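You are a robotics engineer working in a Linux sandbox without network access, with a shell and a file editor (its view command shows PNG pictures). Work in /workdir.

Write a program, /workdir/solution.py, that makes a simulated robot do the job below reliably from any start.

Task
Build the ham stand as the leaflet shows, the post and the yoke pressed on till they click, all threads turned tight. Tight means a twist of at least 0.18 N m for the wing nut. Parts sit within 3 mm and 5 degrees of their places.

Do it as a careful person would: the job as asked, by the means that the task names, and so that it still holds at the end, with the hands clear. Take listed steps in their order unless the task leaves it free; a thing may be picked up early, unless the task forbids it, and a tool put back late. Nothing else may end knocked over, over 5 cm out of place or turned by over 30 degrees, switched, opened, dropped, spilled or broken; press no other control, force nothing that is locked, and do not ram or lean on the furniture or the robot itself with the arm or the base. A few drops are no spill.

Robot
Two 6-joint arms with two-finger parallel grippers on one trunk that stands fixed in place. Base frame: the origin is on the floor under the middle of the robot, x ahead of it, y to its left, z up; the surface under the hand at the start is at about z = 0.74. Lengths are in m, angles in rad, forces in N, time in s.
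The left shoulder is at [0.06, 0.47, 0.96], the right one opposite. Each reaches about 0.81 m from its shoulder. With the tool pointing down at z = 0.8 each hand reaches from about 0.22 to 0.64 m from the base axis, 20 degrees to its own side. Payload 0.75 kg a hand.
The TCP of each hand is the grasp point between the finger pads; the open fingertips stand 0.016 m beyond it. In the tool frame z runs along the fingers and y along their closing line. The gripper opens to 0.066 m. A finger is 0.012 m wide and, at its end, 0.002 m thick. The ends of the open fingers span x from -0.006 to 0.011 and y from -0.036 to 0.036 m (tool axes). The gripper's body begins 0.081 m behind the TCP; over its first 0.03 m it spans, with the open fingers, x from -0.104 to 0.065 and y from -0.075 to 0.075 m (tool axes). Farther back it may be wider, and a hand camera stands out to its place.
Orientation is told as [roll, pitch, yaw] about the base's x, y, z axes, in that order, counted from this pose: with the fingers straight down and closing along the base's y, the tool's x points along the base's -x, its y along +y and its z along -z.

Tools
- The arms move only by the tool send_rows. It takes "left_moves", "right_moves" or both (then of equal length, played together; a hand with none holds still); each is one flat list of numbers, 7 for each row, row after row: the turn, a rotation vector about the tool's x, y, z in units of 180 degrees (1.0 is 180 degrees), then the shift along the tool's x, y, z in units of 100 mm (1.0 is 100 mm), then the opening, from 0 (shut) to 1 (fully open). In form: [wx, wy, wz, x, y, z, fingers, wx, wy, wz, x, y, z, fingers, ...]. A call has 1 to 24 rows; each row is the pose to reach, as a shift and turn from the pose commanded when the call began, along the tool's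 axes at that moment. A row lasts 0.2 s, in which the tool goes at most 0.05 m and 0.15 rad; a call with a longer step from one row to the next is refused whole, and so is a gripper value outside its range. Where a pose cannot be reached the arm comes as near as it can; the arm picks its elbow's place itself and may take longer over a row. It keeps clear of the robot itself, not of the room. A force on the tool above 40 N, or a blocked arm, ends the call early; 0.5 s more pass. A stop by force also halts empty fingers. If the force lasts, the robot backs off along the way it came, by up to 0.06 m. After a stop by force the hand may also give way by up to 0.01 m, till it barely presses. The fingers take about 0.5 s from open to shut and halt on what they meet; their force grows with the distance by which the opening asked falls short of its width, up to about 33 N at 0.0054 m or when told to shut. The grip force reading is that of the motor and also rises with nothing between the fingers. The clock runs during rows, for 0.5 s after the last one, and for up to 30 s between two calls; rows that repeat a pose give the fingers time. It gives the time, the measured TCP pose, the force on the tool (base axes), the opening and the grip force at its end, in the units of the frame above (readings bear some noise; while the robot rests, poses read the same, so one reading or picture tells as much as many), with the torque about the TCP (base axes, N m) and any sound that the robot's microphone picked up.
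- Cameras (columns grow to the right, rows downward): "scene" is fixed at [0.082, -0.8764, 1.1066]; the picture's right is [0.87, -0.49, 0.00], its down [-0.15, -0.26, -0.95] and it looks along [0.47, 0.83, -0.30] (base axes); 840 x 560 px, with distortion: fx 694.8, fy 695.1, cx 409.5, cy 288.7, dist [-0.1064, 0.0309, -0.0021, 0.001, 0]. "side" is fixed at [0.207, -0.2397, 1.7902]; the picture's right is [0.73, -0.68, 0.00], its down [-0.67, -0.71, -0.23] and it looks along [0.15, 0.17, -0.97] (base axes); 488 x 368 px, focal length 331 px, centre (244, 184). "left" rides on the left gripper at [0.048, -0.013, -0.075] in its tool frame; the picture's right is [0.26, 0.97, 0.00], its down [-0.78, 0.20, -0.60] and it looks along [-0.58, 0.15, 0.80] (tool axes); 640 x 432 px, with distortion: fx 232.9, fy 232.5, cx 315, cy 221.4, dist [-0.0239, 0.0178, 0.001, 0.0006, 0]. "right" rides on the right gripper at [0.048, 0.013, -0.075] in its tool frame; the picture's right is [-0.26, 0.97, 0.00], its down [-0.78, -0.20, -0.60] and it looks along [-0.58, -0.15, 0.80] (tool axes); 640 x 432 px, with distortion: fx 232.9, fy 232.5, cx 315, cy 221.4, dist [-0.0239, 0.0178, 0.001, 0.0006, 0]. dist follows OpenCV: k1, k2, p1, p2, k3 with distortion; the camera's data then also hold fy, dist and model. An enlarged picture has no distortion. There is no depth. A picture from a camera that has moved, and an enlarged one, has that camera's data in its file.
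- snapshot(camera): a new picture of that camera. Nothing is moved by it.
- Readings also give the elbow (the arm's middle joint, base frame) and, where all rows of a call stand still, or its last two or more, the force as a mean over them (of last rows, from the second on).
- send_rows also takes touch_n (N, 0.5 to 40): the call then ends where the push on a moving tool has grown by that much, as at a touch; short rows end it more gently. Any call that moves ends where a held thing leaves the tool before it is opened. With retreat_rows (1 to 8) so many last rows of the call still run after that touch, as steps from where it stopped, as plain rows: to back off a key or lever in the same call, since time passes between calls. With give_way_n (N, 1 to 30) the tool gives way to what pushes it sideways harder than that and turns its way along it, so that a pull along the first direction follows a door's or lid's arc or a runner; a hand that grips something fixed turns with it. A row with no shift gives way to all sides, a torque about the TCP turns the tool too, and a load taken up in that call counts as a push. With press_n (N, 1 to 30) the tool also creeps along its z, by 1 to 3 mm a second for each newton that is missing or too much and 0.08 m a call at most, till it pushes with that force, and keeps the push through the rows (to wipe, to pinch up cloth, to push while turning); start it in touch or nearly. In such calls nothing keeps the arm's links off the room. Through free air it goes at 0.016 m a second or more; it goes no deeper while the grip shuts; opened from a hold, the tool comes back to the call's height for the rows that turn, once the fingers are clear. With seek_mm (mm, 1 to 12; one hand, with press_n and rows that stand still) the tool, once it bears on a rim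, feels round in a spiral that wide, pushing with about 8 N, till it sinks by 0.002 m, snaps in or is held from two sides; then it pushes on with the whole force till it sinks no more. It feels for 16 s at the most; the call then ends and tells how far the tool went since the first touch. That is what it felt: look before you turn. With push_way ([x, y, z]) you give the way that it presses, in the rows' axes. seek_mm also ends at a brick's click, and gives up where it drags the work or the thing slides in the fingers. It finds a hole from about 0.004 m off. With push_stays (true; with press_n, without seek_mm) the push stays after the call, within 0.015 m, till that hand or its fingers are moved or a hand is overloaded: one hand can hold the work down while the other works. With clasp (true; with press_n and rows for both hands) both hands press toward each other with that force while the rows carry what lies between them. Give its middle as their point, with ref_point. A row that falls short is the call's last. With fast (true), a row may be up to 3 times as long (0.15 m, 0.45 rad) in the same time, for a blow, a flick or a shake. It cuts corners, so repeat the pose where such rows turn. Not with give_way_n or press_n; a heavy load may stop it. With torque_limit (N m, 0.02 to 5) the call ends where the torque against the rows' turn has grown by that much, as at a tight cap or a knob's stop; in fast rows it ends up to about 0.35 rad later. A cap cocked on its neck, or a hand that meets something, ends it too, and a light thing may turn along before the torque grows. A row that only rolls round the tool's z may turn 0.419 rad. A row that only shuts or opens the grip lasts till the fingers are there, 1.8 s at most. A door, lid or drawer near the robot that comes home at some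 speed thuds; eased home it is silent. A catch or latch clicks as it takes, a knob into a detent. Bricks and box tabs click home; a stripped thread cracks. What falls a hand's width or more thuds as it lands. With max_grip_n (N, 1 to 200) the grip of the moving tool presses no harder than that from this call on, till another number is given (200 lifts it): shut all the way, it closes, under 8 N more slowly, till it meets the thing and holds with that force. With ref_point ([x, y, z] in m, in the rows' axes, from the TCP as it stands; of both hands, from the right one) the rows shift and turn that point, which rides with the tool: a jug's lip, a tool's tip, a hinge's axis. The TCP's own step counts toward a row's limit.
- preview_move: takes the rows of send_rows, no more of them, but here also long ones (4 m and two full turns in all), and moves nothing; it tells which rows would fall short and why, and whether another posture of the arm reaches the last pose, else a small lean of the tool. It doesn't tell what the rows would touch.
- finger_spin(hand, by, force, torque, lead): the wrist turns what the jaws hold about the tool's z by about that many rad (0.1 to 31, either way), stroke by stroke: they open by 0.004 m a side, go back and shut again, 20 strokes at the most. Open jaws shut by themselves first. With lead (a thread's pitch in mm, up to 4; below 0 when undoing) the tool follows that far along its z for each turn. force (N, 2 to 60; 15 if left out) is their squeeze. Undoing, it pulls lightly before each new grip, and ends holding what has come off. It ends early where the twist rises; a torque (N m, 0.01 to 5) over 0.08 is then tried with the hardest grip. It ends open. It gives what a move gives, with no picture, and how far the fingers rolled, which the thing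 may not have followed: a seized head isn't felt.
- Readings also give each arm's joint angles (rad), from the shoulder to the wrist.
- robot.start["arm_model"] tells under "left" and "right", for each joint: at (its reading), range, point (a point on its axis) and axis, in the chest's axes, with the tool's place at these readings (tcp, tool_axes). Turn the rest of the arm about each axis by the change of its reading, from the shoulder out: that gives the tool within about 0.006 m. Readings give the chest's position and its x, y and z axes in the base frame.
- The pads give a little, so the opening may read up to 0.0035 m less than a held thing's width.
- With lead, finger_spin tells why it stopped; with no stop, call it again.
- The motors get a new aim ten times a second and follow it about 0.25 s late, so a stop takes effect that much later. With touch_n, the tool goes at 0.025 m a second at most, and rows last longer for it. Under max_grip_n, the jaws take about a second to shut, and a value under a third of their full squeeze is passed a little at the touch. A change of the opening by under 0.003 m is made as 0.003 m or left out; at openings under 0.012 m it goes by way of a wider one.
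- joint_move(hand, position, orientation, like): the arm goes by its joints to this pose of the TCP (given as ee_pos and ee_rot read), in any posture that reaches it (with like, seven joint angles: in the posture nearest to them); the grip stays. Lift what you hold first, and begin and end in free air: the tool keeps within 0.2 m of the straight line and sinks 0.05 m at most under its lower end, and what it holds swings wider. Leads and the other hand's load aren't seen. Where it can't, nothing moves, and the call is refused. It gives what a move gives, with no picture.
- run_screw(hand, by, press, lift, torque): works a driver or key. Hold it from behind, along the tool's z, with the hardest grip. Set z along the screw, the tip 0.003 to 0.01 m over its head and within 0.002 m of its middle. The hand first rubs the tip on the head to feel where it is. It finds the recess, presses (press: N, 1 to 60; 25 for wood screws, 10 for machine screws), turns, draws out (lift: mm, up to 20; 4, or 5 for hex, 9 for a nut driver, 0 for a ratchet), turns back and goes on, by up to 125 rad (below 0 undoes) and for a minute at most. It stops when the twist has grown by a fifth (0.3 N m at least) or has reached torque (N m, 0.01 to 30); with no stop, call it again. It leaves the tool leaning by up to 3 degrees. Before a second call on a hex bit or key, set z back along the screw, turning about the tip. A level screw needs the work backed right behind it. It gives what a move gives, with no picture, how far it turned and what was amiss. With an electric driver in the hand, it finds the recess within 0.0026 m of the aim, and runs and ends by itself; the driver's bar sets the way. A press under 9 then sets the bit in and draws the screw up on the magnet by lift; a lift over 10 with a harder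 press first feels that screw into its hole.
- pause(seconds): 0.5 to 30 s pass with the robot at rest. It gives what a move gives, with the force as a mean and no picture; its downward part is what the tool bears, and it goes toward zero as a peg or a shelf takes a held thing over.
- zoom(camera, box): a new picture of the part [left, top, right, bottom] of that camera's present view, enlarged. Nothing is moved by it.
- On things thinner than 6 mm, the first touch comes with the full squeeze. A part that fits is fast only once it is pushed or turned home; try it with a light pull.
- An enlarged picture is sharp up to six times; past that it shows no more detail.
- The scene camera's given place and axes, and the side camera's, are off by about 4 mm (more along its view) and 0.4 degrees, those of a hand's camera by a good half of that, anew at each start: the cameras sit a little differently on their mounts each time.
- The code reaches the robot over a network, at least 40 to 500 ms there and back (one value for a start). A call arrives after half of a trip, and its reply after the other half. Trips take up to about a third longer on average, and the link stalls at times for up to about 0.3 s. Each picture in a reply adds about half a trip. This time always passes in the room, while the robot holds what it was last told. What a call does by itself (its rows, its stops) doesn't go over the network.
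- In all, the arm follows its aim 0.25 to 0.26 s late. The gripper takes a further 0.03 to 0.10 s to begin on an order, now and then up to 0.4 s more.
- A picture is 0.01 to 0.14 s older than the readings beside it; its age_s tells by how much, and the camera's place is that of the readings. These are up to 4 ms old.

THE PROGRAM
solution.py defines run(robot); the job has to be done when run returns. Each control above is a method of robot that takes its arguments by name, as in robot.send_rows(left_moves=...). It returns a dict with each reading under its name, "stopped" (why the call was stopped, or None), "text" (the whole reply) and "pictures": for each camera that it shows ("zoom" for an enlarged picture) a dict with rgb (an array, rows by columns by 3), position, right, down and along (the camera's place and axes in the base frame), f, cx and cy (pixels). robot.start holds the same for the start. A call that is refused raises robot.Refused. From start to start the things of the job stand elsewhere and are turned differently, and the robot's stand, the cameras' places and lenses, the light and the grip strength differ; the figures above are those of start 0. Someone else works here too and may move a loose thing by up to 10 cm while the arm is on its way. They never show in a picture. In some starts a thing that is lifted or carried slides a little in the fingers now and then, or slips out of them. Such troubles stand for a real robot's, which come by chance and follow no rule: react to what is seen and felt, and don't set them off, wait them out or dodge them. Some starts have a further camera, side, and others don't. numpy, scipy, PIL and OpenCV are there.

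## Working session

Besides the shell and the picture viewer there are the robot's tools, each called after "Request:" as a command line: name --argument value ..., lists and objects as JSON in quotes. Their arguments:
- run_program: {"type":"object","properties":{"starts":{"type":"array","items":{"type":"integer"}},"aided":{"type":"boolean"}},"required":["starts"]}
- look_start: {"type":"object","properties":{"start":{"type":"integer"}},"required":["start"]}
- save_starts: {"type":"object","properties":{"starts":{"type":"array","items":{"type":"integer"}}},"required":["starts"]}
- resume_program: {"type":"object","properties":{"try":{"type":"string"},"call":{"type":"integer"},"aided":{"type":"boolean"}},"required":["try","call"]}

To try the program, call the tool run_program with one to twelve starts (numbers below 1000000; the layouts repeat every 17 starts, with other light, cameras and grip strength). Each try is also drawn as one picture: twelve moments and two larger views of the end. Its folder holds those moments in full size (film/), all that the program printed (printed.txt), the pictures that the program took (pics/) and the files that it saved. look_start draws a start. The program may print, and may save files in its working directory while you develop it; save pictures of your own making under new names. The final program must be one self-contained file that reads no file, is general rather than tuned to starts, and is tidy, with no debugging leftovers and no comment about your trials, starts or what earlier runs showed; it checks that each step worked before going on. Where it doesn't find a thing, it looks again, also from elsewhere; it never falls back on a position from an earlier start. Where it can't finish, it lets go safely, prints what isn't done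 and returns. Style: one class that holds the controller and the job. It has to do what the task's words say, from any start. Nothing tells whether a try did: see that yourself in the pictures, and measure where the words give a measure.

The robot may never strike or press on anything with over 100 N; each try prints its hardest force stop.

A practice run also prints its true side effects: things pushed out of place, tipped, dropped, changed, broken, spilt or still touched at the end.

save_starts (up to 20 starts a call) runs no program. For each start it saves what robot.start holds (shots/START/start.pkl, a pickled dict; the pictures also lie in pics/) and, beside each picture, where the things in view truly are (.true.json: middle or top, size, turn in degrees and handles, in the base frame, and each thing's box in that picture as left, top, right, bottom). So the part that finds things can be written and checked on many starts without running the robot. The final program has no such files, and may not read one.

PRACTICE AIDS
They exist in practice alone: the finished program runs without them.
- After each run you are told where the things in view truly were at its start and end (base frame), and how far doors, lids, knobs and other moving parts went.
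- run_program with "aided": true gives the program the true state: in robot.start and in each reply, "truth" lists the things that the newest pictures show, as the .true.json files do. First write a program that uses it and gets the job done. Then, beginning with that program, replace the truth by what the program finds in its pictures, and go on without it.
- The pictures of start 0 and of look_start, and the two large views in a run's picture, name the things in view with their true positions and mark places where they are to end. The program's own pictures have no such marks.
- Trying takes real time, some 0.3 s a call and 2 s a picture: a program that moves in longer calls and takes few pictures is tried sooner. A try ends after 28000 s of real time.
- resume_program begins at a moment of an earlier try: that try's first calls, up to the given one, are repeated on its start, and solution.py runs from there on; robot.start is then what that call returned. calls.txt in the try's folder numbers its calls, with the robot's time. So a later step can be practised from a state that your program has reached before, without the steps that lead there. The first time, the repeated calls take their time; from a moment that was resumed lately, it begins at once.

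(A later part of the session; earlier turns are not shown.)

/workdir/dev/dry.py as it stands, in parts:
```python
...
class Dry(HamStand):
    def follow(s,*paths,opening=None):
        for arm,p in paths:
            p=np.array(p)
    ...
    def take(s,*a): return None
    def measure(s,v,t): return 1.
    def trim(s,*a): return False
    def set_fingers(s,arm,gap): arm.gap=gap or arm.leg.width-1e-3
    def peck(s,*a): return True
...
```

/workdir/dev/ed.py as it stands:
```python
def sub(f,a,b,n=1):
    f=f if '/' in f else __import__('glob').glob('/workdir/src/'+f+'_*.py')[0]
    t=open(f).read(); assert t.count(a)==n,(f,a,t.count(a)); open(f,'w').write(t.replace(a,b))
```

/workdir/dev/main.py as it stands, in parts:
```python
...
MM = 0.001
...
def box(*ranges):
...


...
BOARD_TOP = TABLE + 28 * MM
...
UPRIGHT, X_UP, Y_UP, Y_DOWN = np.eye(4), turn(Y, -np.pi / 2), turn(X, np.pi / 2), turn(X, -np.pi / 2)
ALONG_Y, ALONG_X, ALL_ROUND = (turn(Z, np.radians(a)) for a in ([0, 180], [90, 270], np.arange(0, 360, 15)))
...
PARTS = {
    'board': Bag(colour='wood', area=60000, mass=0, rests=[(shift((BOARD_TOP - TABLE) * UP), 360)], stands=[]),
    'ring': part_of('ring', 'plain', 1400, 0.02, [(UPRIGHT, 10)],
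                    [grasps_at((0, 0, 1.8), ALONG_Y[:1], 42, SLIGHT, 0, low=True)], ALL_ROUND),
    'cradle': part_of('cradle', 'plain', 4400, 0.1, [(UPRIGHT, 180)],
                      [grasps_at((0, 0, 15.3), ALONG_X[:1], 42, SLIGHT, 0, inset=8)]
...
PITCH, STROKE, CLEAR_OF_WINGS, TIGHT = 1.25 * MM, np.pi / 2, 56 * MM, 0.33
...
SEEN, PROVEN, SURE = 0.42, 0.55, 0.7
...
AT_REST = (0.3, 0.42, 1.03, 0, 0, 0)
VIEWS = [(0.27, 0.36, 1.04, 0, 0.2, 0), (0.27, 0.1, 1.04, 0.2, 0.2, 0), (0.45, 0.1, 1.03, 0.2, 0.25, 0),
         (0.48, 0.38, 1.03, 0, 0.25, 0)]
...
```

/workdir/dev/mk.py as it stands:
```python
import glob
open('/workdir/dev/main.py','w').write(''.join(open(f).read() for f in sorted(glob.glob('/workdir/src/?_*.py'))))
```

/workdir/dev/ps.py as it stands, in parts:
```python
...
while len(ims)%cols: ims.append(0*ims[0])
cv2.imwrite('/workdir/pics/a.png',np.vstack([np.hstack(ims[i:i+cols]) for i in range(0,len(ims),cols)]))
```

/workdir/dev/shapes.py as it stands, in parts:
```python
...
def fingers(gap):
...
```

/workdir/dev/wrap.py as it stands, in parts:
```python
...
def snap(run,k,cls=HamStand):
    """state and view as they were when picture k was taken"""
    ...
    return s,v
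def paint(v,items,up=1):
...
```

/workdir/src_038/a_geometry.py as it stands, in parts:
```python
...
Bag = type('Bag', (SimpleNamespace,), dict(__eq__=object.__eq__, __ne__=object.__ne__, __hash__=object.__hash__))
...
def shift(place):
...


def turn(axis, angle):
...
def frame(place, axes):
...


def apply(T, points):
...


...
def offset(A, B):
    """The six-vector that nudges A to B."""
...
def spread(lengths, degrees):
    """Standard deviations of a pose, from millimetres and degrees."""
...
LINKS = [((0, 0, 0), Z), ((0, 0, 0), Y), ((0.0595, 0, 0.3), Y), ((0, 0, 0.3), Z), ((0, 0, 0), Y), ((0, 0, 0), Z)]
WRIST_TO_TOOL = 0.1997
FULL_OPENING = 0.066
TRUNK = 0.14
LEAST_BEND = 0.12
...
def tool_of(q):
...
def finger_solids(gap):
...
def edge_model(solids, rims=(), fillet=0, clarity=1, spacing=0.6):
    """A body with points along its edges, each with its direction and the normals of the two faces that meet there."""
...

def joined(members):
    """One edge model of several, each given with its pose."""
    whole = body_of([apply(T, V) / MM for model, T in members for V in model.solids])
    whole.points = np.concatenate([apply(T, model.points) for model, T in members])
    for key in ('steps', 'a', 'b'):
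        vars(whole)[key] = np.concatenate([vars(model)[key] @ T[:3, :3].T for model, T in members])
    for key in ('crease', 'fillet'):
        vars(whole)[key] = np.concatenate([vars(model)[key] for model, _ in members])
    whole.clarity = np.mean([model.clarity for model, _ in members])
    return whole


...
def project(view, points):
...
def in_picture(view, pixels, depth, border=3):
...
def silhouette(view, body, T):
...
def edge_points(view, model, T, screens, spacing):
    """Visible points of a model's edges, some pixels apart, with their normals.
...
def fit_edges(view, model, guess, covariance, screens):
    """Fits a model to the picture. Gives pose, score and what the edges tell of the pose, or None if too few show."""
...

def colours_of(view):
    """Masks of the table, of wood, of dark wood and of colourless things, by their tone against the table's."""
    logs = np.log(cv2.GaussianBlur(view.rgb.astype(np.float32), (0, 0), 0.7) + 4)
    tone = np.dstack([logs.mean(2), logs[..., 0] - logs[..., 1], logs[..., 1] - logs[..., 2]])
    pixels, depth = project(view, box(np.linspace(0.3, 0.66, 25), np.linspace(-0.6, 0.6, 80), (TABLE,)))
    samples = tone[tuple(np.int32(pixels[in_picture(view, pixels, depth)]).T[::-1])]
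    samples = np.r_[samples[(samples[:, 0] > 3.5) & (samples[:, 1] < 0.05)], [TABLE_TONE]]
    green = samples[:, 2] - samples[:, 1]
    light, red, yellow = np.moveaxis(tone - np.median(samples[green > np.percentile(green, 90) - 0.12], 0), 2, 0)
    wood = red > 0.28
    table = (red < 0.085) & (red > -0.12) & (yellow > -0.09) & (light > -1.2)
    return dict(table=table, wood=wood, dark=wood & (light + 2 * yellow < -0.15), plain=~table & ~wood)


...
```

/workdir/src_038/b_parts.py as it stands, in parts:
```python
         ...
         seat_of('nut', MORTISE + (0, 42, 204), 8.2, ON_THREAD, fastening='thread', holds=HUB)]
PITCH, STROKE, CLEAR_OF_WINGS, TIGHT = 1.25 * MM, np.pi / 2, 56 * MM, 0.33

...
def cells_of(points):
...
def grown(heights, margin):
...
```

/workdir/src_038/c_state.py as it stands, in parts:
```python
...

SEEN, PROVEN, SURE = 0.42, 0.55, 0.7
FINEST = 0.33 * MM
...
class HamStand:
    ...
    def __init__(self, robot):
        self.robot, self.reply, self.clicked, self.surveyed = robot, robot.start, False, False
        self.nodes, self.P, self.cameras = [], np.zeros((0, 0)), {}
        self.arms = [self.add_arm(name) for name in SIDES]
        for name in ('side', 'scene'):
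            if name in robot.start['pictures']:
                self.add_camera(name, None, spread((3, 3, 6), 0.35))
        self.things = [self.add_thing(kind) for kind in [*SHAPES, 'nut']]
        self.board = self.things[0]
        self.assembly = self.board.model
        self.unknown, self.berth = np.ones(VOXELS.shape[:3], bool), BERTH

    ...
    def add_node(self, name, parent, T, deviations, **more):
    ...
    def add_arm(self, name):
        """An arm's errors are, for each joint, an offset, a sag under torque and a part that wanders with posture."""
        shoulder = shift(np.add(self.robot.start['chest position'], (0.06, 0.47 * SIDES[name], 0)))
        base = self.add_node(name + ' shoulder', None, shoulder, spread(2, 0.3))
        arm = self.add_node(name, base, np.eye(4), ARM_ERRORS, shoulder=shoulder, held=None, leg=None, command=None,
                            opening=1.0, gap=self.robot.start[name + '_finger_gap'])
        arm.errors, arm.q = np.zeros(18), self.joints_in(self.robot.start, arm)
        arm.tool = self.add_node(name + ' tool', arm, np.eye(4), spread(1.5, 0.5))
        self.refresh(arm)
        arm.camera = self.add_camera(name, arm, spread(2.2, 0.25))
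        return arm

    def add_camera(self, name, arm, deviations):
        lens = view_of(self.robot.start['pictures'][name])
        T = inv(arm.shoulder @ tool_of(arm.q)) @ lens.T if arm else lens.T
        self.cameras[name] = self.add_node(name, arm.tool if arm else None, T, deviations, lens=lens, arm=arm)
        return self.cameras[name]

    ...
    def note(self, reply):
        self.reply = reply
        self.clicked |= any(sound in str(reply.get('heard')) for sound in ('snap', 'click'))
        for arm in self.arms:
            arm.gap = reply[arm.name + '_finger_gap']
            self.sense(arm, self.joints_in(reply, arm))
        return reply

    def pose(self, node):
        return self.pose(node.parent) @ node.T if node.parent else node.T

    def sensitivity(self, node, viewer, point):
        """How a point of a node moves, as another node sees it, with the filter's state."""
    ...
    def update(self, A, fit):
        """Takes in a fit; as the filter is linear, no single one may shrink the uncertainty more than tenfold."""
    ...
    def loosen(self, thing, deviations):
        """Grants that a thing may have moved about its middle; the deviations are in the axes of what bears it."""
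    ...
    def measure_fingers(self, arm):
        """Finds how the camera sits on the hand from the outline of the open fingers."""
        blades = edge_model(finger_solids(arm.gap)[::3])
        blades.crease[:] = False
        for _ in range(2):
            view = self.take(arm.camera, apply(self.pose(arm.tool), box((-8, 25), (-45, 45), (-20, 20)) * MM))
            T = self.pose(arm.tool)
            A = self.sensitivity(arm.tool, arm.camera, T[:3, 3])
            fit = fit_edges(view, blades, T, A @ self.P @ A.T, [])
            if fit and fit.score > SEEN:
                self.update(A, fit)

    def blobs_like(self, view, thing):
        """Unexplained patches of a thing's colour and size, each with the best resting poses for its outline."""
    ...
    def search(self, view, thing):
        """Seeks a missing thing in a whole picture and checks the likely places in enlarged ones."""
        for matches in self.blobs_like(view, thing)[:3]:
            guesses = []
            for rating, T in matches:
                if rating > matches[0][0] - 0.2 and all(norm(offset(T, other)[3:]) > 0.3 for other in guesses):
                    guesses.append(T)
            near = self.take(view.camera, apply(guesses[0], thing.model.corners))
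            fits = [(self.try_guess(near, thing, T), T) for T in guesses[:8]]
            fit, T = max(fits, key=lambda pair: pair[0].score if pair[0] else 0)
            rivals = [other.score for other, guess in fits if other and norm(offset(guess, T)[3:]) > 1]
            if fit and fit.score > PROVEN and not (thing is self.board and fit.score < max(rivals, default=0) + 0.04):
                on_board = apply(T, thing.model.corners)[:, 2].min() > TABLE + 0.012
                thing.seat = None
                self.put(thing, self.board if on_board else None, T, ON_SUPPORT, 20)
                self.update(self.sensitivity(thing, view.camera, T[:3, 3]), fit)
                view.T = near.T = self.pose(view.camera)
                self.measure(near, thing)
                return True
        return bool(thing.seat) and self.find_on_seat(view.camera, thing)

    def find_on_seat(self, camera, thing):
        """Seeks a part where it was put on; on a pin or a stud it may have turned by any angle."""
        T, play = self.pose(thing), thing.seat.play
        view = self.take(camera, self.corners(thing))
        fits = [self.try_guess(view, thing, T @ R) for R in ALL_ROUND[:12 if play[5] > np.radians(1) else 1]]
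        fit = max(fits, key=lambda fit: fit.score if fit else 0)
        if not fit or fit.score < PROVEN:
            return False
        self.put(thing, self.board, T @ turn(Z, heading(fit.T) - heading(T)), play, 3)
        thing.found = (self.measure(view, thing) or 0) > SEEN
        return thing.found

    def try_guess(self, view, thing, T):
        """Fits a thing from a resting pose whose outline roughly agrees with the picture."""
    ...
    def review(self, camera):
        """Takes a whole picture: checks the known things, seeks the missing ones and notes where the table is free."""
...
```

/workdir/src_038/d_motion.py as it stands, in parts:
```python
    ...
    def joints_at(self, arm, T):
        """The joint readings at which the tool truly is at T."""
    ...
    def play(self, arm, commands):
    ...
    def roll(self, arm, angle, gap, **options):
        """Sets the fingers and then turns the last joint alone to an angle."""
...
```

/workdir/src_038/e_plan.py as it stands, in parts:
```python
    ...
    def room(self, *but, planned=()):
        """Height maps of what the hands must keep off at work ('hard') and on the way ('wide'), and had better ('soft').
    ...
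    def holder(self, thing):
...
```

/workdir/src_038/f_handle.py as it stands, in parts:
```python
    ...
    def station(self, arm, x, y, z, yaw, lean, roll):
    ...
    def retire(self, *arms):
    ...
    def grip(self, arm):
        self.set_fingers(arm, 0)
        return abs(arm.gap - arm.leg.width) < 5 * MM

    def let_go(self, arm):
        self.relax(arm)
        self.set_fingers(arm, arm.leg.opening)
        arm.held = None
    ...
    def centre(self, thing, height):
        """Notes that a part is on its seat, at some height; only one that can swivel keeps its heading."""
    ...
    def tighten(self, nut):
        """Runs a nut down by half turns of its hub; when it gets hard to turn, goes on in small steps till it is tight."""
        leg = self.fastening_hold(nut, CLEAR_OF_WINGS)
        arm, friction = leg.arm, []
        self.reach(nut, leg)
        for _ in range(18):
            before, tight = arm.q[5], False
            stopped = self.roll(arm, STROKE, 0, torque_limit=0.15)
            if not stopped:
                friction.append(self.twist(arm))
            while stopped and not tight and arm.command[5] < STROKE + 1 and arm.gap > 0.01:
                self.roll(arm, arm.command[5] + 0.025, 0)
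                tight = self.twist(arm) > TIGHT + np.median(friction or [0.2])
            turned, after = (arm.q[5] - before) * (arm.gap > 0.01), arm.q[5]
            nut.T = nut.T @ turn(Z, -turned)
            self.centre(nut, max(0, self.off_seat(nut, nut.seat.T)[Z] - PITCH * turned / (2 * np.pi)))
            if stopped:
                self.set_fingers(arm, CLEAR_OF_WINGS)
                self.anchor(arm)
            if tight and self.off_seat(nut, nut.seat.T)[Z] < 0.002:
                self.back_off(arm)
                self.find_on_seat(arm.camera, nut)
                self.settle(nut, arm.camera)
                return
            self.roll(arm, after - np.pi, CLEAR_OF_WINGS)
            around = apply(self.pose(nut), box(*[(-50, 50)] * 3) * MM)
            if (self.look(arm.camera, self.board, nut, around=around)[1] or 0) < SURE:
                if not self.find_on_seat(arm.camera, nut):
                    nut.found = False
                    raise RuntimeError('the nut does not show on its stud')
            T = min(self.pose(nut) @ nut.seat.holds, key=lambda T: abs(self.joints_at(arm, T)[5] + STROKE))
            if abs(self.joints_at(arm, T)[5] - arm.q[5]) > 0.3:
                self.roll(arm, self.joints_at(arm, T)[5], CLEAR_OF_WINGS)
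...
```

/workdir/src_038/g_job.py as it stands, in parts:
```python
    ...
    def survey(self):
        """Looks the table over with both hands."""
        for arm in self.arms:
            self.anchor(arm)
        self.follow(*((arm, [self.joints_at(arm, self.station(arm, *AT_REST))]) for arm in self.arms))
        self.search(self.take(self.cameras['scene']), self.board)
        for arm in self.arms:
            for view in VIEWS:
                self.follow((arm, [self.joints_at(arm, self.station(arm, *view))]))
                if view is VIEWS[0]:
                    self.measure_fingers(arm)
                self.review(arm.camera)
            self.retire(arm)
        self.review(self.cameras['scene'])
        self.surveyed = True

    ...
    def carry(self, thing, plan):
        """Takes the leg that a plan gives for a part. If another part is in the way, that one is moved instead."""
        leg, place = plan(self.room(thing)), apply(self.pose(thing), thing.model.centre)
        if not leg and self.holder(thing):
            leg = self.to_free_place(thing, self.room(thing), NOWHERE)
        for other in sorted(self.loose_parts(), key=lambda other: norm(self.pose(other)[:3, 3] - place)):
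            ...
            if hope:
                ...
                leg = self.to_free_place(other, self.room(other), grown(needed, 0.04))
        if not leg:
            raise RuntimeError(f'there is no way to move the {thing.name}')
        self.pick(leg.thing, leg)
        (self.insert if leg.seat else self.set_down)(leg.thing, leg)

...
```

```bash
cd /workdir; cat > dev/p1.py <<'E'
from ed import sub
sub('c',"spread((3, 3, 6), 0.35)","spread((3.5, 3.5, 7), 0.3)")
sub('c',"arm.tool = self.add_node(name + ' tool', arm, np.eye(4), spread(1.5, 0.5))","arm.tool = self.add_node(name + ' tool', arm, shift(FINGERS_OFF_AXIS), spread((0.5, 0.5, 1), 0.3))")
sub('c',"self.add_camera(name, arm, spread(2.2, 0.25))","self.add_camera(name, arm, spread((1.8, 1.8, 4), 0.2))")
sub('c',"T = inv(arm.shoulder @ tool_of(arm.q)) @ lens.T if arm else lens.T","T = inv(self.pose(arm.tool)) @ lens.T if arm else lens.T")
sub('a',"WRIST_TO_TOOL = 0.1997\n","WRIST_TO_TOOL = 0.1997\nFINGERS_OFF_AXIS = (-0.0008, 0, 0)\n")
sub('c','''        """Finds how the camera sits on the hand from the outline of the open fingers."""
        blades = edge_model(finger_solids(arm.gap)[::3])
        blades.crease[:] = False
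        for _ in range(2):
            view = self.take(arm.camera, apply(self.pose(arm.tool), box((-8, 25), (-45, 45), (-20, 20)) * MM))
            T = self.pose(arm.tool)
            A = self.sensitivity(arm.tool, arm.camera, T[:3, 3])
            fit = fit_edges(view, blades, T, A @ self.P @ A.T, [])
            if fit and fit.score > SEEN:
                self.update(A, fit)
''','''        """Finds how the camera sits on the hand from the outline of the open fingers, if that shows well."""
        T, ends = self.pose(arm.tool), finger_ends(arm.gap)
        view = self.take(arm.camera, apply(T, box((-8, 25), (-45, 45), (-20, 20)) * MM))
        A = self.sensitivity(arm.tool, arm.camera, T[:3, 3])
        guesses = [shift(depth * MM * view.T[:3, Z]) @ T for depth in (0, -6, 6)]
        fit, guess = best_of((fit_edges(view, ends, guess, A @ self.P @ A.T, []), guess) for guess in guesses)
        if fit and fit.score > PLAIN:
            fit.pull += fit.information @ offset(T, guess)
            self.update(A, fit)
            arm.sightings += 1
''')
sub('c',"SEEN, PROVEN, SURE = 0.42, 0.55, 0.7","SEEN, PROVEN, SURE, PLAIN = 0.42, 0.55, 0.7, 0.8")
sub('c',"opening=1.0, gap=","sightings=0, opening=1.0, gap=")
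sub('a','''def joined(members):''','''def finger_ends(gap):
    """An edge model of the outline of the fingers' ends."""
    model = edge_model(finger_solids(gap)[::3])
    keep = model.points[:, Z] > -30 * MM
    for key in ('points', 'steps', 'a', 'b', 'fillet'):
        vars(model)[key] = vars(model)[key][keep]
    model.crease = np.zeros(keep.sum(), bool)
    return model


def joined(members):''')
sub('a','''def colours_of(view):''','''def best_of(fits):
    """The best among pairs of a fit, which may be None, and its guess."""
    return max(fits, key=lambda pair: pair[0].score if pair[0] else 0)


def colours_of(view):''')
sub('c',"fit, T = max(fits, key=lambda pair: pair[0].score if pair[0] else 0)","fit, T = best_of(fits)")
sub('c','''        fits = [self.try_guess(view, thing, T @ R) for R in ALL_ROUND[:12 if play[5] > np.radians(1) else 1]]
        fit = max(fits, key=lambda fit: fit.score if fit else 0)
''','''        guesses = T @ ALL_ROUND[:12 if play[5] > np.radians(1) else 1]
        fit, _ = best_of((self.try_guess(view, thing, guess), guess) for guess in guesses)
''')
sub('c','''        for matches in self.blobs_like(view, thing)[:3]:
''','''        if thing.seat and self.find_on_seat(view.camera, thing):
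            return True
        for matches in self.blobs_like(view, thing)[:3]:
''')
sub('c',"        return bool(thing.seat) and self.find_on_seat(view.camera, thing)\n","        return False\n")
sub('g','''        """Looks the table over with both hands."""''','''        """Looks the table over with both hands, twice, as the first round mainly serves to calibrate them."""''')
sub('g','''        for arm in self.arms:
            for view in VIEWS:
                self.follow((arm, [self.joints_at(arm, self.station(arm, *view))]))
                if view is VIEWS[0]:
                    self.measure_fingers(arm)
                self.review(arm.camera)
            self.retire(arm)
        self.review(self.cameras['scene'])
''','''        for views in (VIEWS[:3], VIEWS):
            self.unknown[:] = True
            for arm in self.arms:
                for view in views:
                    self.follow((arm, [self.joints_at(arm, self.station(arm, *view))]))
                    if arm.sightings < 2:
                        self.measure_fingers(arm)
                    self.review(arm.camera)
                self.follow((arm, [self.joints_at(arm, self.station(arm, *AT_REST))]))
            self.review(self.cameras['scene'])
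''')
sub('g','''        if not leg:
            raise RuntimeError(f'there is no way to move the {thing.name}')''','''        if not leg:
            thing.found = bool(self.holder(thing))
            raise RuntimeError(f'there is no way to move the {thing.name}')''')
sub('f','''            before, tight = arm.q[5], False
            stopped = self.roll''','''            self.set_fingers(arm, 0)
            if abs(arm.gap - ON_HUB) > 2.5 * MM:
                self.loosen(nut, 3 * nut.slack)
                raise RuntimeError('the fingers missed the nut')
            before, tight = arm.q[5], False
            stopped = self.roll''')
sub('f',"self.roll(arm, after - np.pi, CLEAR_OF_WINGS)","self.roll(arm, after - np.pi * (after > 0), CLEAR_OF_WINGS)")
sub('b',"PITCH, STROKE, CLEAR_OF_WINGS, TIGHT = 1.25 * MM, np.pi / 2, 56 * MM, 0.33","PITCH, STROKE, ON_HUB, CLEAR_OF_WINGS, TIGHT = 1.25 * MM, np.pi / 2, 18.5 * MM, 56 * MM, 0.33")
E
cd dev && python3 p1.py && python3 mk.py && python3 -c "import main" && cat exp1.py | head -60; cat dry.py | head -60; ls
```

```text
import wrap,sys,traceback
from wrap import *
class Exp(Dev):
    def circle_down(s,arm,T,point,radius,rows=20):
        here,J=s.pose(arm.tool),mechanics(arm.q+arm.slip)[0]
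        weigh=carry_over(shift(here[:3,3]),point)/FINE[:,None]
        def solver(mask):
            A=weigh@J*mask
            return np.linalg.solve(A.T@A+np.eye(6)/0.1**2,A.T)
        step=solver((0,1,0,1,1,1))@weigh@offset(here,T)
        sway=solver((0,0,0,1,1,1))[:,:2]/FINE[:2]
        k=np.arange(rows+1)
        path=arm.q+k[:,None]/rows*step
        wob=radius*np.minimum(1,(rows-k)/4)[:,None]*np.c_[np.cos(k*np.pi/2.5),np.sin(k*np.pi/2.5)]@sway.T
        way=np.sign(step)*([0,1,0,0,0,0] if radius else 1)
        cmds=[q+s.lead(arm,q,way)+w for q,w in zip(path,wob)]
        cmds+=[cmds[-1]]*2+[path[-1]+s.lead(arm,path[-1])]
        q0=arm.q
        s.send([(arm,np.c_[cmds,np.full(len(cmds),arm.opening)])])
        s.log('  circle',(step*1e3).round(0),(abs(wob).max(0)*1e3).round(0),'miss',((arm.q-path[-1])*1e3).round(0))
    def insert(s,thing,leg):
        arm,seat,goal=leg.arm,leg.seat,inv(s.pose(s.board))@leg.goal
        s.travel(arm,s.over(arm,goal,seat.depth+LIFT,seat.sideways)); s.check_hold(arm); s.confirm(arm,s.board); s.study(arm,seat)
        s.glide(arm,s.over(arm,goal,seat.depth+0.006,seat.sideways),0.008)
        for n in range(TRIALS):
            radius=RADII[n%len(RADII)]*MM; aside=[0,1.0,0.5,1.5][n//len(RADII)%4]*MM*np.array([np.cos(2.4*n),np.sin(2.4*n),0])
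            for _ in range(3):
                s.study(arm,seat)
                if not s.aim(arm,goal,seat.depth+0.003,aside): break
            s.study(arm,seat); h=s.off_seat(thing,goal)*U; T0=thing.T.copy()
            T=s.over(arm,goal,seat.depth-0.0045,aside); s.circle_down(arm,T,apply(T@thing.T,thing.model.corners[:,2].min()*UP),radius)
            s.study(arm,seat); e=s.off_seat(thing,goal)*U
            print('r%.1f hover %4.1f %4.1f %4.1f |%.1f| -> %4.1f %4.1f %4.1f tilt %.0f pivot %.1f total %.0f'%(radius*1e3,*h[:3],np.hypot(*h[:2]),*e[:3],np.hypot(*e[3:5]),np.degrees(norm(offset(T0,thing.T)[3:5])),np.degrees(norm(offset(inv(leg.hold),thing.T)[3:5]))))
            s.glide(arm,raised(s.pose(arm.tool),seat.depth+0.004-e[2]*MM),0.003)
        raise SystemError
TRIALS=12; RADII=[0,1.5,2.5]
def go(robot,run,call):
    s=Exp(robot,run,call); a=s.args
    try: s.insert(*a)
    except SystemError: pass
    except Exception: traceback.print_exc(file=sys.stdout)
"""dry run of the planner: ideal moves, no pictures"""
from u3 import *
import sys
class Dry(HamStand):
    def follow(s,*paths,opening=None):
        for arm,p in paths:
            p=np.array(p)
            if np.isnan(p).any(): raise RuntimeError('nan path')
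            s.worst=min(s.worst,np.minimum(p-LOWEST,HIGHEST-p).min()); arm.q=p[-1]; s.refresh(arm)
            if opening is not None: arm.gap=opening*FULL_OPENING
    def send(s,*a,**k): pass
    def anchor(s,arm): pass
    def take(s,*a): return None
    def measure(s,v,t): return 1.
    def trim(s,*a): return False
    def set_fingers(s,arm,gap): arm.gap=gap or arm.leg.width-1e-3
    def peck(s,*a): return True
    start_thread=peck
    def sink(s,arm,seat,goal): s.glide(arm,s.over(arm,goal,0)); s.clicked=True; (seat.fastening and s.fastening_hold(Bag(seat=seat,parent=s.board,T=goal,name=seat.kind),0.)) if 0 else 0
    def check_seat(s,t,c): t.fast=True
    def tighten(s,nut):
        leg=s.fastening_hold(nut,CLEAR_OF_WINGS); s.reach(nut,leg); s.back_off(leg.arm); s.centre(nut,0); nut.fast=True; s.trace.append('tight'+leg.arm.name[0].upper())
    def pick(s,t,leg):
        s.n+=1
        if s.n==s.when and t.parent is None:
            for _ in range(200):
                d=s.rng.uniform(.04,.1); a=s.rng.uniform(0,7); T=s.pose(t); c=apply(T,t.model.centre)*[1,1,0]
                T=shift(c+[d*np.cos(a),d*np.sin(a),0])@turn(Z,s.rng.uniform(-1.8,1.8))@shift(-c)@T; r=s.room(t)
                if free(s,t,T,.003): t.T=T; s.trace.append('MOVED'); s.travel(leg.arm,backed(s.pose(t)@leg.hold,APPROACH)) if 0 else 0; raise RuntimeError('moved')
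        s.trace.append(t.name+leg.arm.name[0].upper()+('*' if leg.seat else '')); HamStand.pick(s,t,leg)
    def slide(s,p): s.trace.append('slide'); HamStand.slide(s,p)
    def recover(s):
        for a in s.arms:
            if a.leg and not a.held: s.back_off(a)
def free(s,t,T,m):
    r=s.room(t); P=apply(T,PARTS[t.name].skin); c=apply(T,t.model.centre)
    return not grown(np.uint8((r.heights>TABLE+MM)|r.taken),m)[cells_of(P)].any() and .3<c[0]<.68 and abs(c[1])<.47
def load(run,k=None):
    d=glob.glob(f'/workdir/runs/{run}*')[0]; f=f'{d}/state{k:03d}.pkl' if k else sorted(glob.glob(d+'/state*.pkl'))[0]
    s=HamStand.__new__(HamStand); s.__dict__.update(undump(f)); reattach(s); return s
def dry(s,seed,shuffle,when=None):
    s.__class__=Dry; s.trace=[]; s.worst=9; s.rng=rng=np.random.default_rng(seed); s.n=0; s.when=when; t0=time.time(); bad=0
    if shuffle:
        s.board.T=shift(np.r_[rng.uniform(-.02,.01),rng.uniform(-.03,.03),0])@s.board.T@turn(Z,rng.uniform(-.06,.06))
        for t in s.things[1:]*2:
            for _ in range(100):
                T=s.pose(t); c=apply(T,t.model.centre)*[1,1,0]; T=shift(c+np.r_[rng.uniform(-shuffle,shuffle,2),0])@turn(Z,rng.uniform(-1,1)*(.3 if t.name=='post' else 3.2))@shift(-c)@T
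                if free(s,t,T,.016): t.T=T; break
    s.first=plot(s)
    for _ in range(45):
        try:
            if s.step(): return True,' '.join(s.trace)+' | %.0fs room %.2f'%(time.time()-t0,s.worst)
        except RuntimeError as e:
            if str(e)!='moved':
                s.trace.append('!%s(%s)'%(e,'>'.join(x.name for x in traceback.extract_tb(e.__traceback__)[2:]))); bad+=1
                if bad>1: break
                try: s.recover()
                except RuntimeError: break
    return False,' '.join(s.trace)
if __name__=='__main__':
__pycache__
cal.pkl
dev_solution.txt
dry.py
e1.py
e2.py
e3.py
e4.py
e5.py
e6.py
e7.py
ed.py
exp1.py
geo.py
kin.py
lg.sh
main.py
mk.py
p1.py
par.json
pk.py
ps.py
ref.py
shapes.py
sheet.py
solution_038.py
st.py
st1.py
t1.py
t2.py
t3.py
t4.py
t5.py
t6.py
t7.py
t8.py
t_a.py
t_b.py
t_c.py
t_d.py
u1.py
u2.py
u3.py
u4.py
u5.py
u6.py
u7.py
u8.py
v1.py
v2.py
v3.py
w1.py
w2.py
w3.py
w4.py
w5.py
w6.py
w7.py
w8.py
w9.py
wrap.py
x1.py
x2.py
x3.py
x4.py
x5.py
y1.py
y2.py
y3.py
y4.py
y5.py
y6.py
```

```bash
cd /workdir; cat > dev/p2.py <<'E'
from ed import sub
open('/workdir/src/a_geometry.py','a').write('''

def clues_in(view, colour, explained, unseen):
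    """Where a picture has a colour, and how far it is to the next unexplained edge in each of eight directions."""
    level = cv2.blur(view.channels[..., 0], (7, 7))[..., None] + 25
    dx, dy = (cv2.Sobel(view.channels, cv2.CV_32F, *order) / level for order in ((1, 0), (0, 1)))
    edges = (cv2.Canny(np.int16(250 * dx), np.int16(250 * dy), 45, 80, L2gradient=True) > 0) & ~explained & ~unseen
    angle = np.arctan2(2 * (dx * dy).sum(2), (dx ** 2 - dy ** 2).sum(2)) / 2
    distance = np.array([cv2.distanceTransform(np.uint8(~edges | (abs(np.cos(angle - k * np.pi / 8)) > 0.35)),
                                               cv2.DIST_L2, 3) for k in range(8)])
    distance[:, explained | unseen] = np.nan
    return Bag(distance=distance, colour=np.where(unseen, 0.7, colour))


def ratings(view, clues, model, poses, tolerance):
    """How much of a model's edges meets edges of the picture at many poses, and how much of its body has its colour."""
    def pixels_of(points):
        return project(view, apply(poses, points))[0]

    def look_up(image, pixels, *layer):
        index = np.rint(pixels).astype(int)
        inside = index.clip(0, view.size - 1)
        return np.where((index == inside).all(-1), image[(*layer, inside[..., 1], inside[..., 0])], np.nan)

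    k = np.random.default_rng(0).permutation(len(model.points))[:250]
    eyes = apply(inv(poses), view.T[None, :3, 3])[:, 0]
    front_a, front_b = (eyes @ n[k].T > (model.points[k] * n[k]).sum(1) for n in (model.a, model.b))
    pixels = pixels_of(model.points[k])
    steps = pixels_of(model.points[k] + model.steps[k]) - pixels
    weight = norm(steps, axis=2) * np.where(front_a != front_b, 1, 0.5 * (front_a & model.crease[k]))
    distance = look_up(clues.distance, pixels, np.rint(np.arctan2(steps[..., 1], steps[..., 0]) * 8 / np.pi).astype(int) % 8)
    reward = np.nan_to_num(np.exp(-0.5 * (distance / tolerance) ** 2) - 0.3)
    inner = np.concatenate([0.5 * (V + V.mean(0))[::len(V) // 8 + 1] for V in model.solids])
    return (weight * reward).sum(1).clip(0) * np.nan_to_num(look_up(clues.colour, pixels_of(inner)), nan=0.5).mean(1)


def jiggled(poses, centre, deviations, random):
    """Poses, shifted and turned at random about a point of their own."""
    steps = random.normal(size=(len(poses), 6)) * deviations * random.random((len(poses), 1))
    middles = apply(poses, centre[None])[:, 0]
    return frame(middles + steps[:, :3], Rotation.from_rotvec(steps[:, 3:]).as_matrix()) @ shift(-middles) @ poses


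def likely_poses(view, clues, model, poses, random):
    """Improves the best of many poses by trial and error, dropping the worse half in each round. Gives the last few."""
    pixel = np.median(project(view, poses[:, :3, 3])[1]) / view.f
    tolerance = max(0.09 * model.radius, 2.5 * pixel)
    marks = np.concatenate([ratings(view, clues, model, some, tolerance / pixel)
                            for some in np.array_split(poses, len(poses) // 2000 + 1)])
    for count in (256, 128, 64, 32, 24, 16, 12, 12):
        poses = poses[np.argsort(-marks)[:count]]
        deviations = 2 * tolerance * np.r_[1, 1, 1, np.array([2, 2, 1]) / model.radius]
        trials = jiggled(np.tile(poses, (3000 // count, 1, 1)), model.centre, deviations, random)
        trials[:len(poses)], tolerance = poses, max(0.8 * tolerance, 1.5 * pixel)
        marks = ratings(view, clues, model, trials, tolerance / pixel).reshape(-1, len(poses))
        poses, marks = trials.reshape(-1, *poses.shape)[marks.argmax(0), np.arange(len(poses))], marks.max(0)
    return poses[np.argsort(-marks)]
''')
E
cd dev && python3 p2.py && python3 mk.py && cat > z1.py <<'E'
from wrap import *
FALLS=dict(ring=[],cradle=[turn(X,np.pi),X_UP],post=[Y_UP],brace=[turn(Y,np.pi/2),turn(Y,np.radians(-122.7))],yoke=[],bar=[X_UP],nut=[turn(X,np.radians(a)) for a in (90,126,180)])
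def candidates(s,view,thing,place,radius,count):
    part,random=PARTS[thing.name],np.random.default_rng(0)
    view.colours=view.colours or colours_of(view)
    explained,unseen=np.zeros((2,*view.size[::-1]),np.uint8)
    screens=s.screens(view,thing)
    for body,T,margin in screens:
        if margin>0: unseen|=silhouette(view,body,T)
        else:
            pixels=edge_points(view,body,T,[x for x in screens if x[1] is not T],1).pixels
            explained[tuple(np.int32(pixels.round()).T[::-1])]=1
    explained,unseen=(cv2.dilate(m,np.ones((5,5)))>0 for m in (explained,unseen))
    clues=clues_in(view,view.colours[part.colour],explained,unseen)
    heights=s.room(thing).heights
    heights=-grown(-heights,4*MM)
    spots=place+random.uniform(-radius,radius,(400000,3))
    caps=random.choice([BOARD_TOP+0.003,2],len(spots))
    spots[:,2]=np.minimum(heights[cells_of(spots)],caps)+0.01
    pixels,depth=project(view,spots); ok=in_picture(view,pixels,depth)
    near=cv2.dilate(np.uint8((clues.colour==1)&(clues.distance.min(0)<4)),np.ones((15,15)))
    ok[ok]=near[tuple(np.int32(pixels[ok]).T[::-1])]>0
    spots,caps=spots[ok][:count],caps[ok][:count]
    rests=np.array([T for T,_ in part.rests+part.stands]+FALLS[thing.name]); rests[:,:3,3]=0
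    poses=shift(spots)@turn(Z,random.uniform(0,7,len(spots)))@random.choice(rests,len(spots))@shift(-thing.model.centre)
    poses=jiggled(poses,thing.model.centre,spread(0,(30,30,0))*(random.random((len(poses),1))<.5),random)
    points=apply(poses,part.skin[::len(part.skin)//50+1])
    poses[:,2,3]+=(np.minimum(heights[cells_of(points)],caps[:,None])-points[...,2]).max(1)
    return likely_poses(view,clues,thing.model,poses,random),clues,ok.sum()
if __name__=='__main__':
    ims=[]
    for run,k,name in [('037_start156',332,'yoke'),('030_start146',397,'bar'),('030_start146',400,'bar'),('039_start176',319,'brace'),('039_start176',322,'brace'),('039_start177',235,'post'),('039_start177',238,'post'),('039_start177',240,'post')]:
        s,v=snap(run,k); t=next(t for t in s.things if t.name==name); t.found=False; t0=time.time(); place=s.pose(t)[:3,3]
        poses,clues,n=candidates(s,v,t,place,.25,30000)
        print(run,k,name,n,'%.1fs'%(time.time()-t0),place.round(3),ratings(v,clues,t.model,poses,1.5)[:6].round(0),[(apply(T,t.model.centre)*1e3).round().tolist() for T in poses[:3]],poses[0][2,:3])
        im=paint(v,[(t.model,poses[0],[])]); im[np.nanmin(clues.distance,0)==0]=(0,255,0) if 0 else im[np.nanmin(clues.distance,0)==0]
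        ims.append(cv2.resize(im,(640,432)))
        if k==332: e=im.copy(); e[clues.distance.min(0)==0]=(0,255,0); ims.append(cv2.resize(e,(640,432)))
    cv2.imwrite('/workdir/pics/a.png',cv2.resize(np.vstack([np.hstack(ims[k:k+3]) for k in range(0,9,3)]),None,fx=.85,fy=.85,interpolation=cv2.INTER_AREA))
E
python3 z1.py 2>&1 | grep -v Warn
```

```text
  im=paint(v,[(t.model,poses[0],[])]); im[np.nanmin(clues.distance,0)==0]=(0,255,0) if 0 else im[np.nanmin(clues.distance,0)==0]
037_start156 332 yoke 105459 2.5s [ 0.43 -0.14  0.93] [16. 15. 15. 15. 15. 13.] [[458.0, -110.0, 785.0], [456.0, -112.0, 790.0], [457.0, -111.0, 789.0]] [1.   0.04 0.03]
030_start146 397 bar 73575 2.2s [ 0.38 -0.26  0.91] [47. 47. 47. 46. 46. 45.] [[342.0, -343.0, 748.0], [342.0, -343.0, 747.0], [342.0, -344.0, 745.0]] [-0.03  0.06  1.  ]
030_start146 400 bar 74499 2.1s [ 0.38 -0.26  0.91] [33. 33. 32. 32. 32. 32.] [[346.0, -346.0, 745.0], [347.0, -348.0, 740.0], [342.0, -342.0, 755.0]] [0.24 0.12 0.96]
039_start176 319 brace 13221 1.6s [0.4  0.18 0.76] [100.  92.  77.  50.  44.  36.] [[401.0, 191.0, 768.0], [399.0, 192.0, 765.0], [398.0, 192.0, 764.0]] [-1.   -0.01 -0.02]
039_start176 322 brace 43767 2.2s [0.4  0.18 0.76] [57. 38. 36. 34. 30. 29.] [[402.0, 191.0, 771.0], [400.0, 192.0, 770.0], [397.0, 190.0, 766.0]] [-1.   -0.03 -0.03]
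039_start177 235 post 29776 2.3s [ 0.44 -0.4   0.75] [17. 26. 24.  6. 10.  5.] [[400.0, -457.0, 755.0], [408.0, -444.0, 742.0], [416.0, -431.0, 738.0]] [0.96 0.28 0.03]
039_start177 238 post 59310 2.2s [ 0.44 -0.4   0.75] [37. 35. 35. 34. 34. 31.] [[400.0, -460.0, 758.0], [398.0, -459.0, 758.0], [403.0, -449.0, 748.0]] [ 0.96 -0.27 -0.02]
039_start177 240 post 104014 2.3s [ 0.44 -0.4   0.75] [18. 18. 18. 17. 17. 17.] [[396.0, -461.0, 758.0], [378.0, -454.0, 783.0], [399.0, -463.0, 753.0]] [ 0.98  0.21 -0.05]
```

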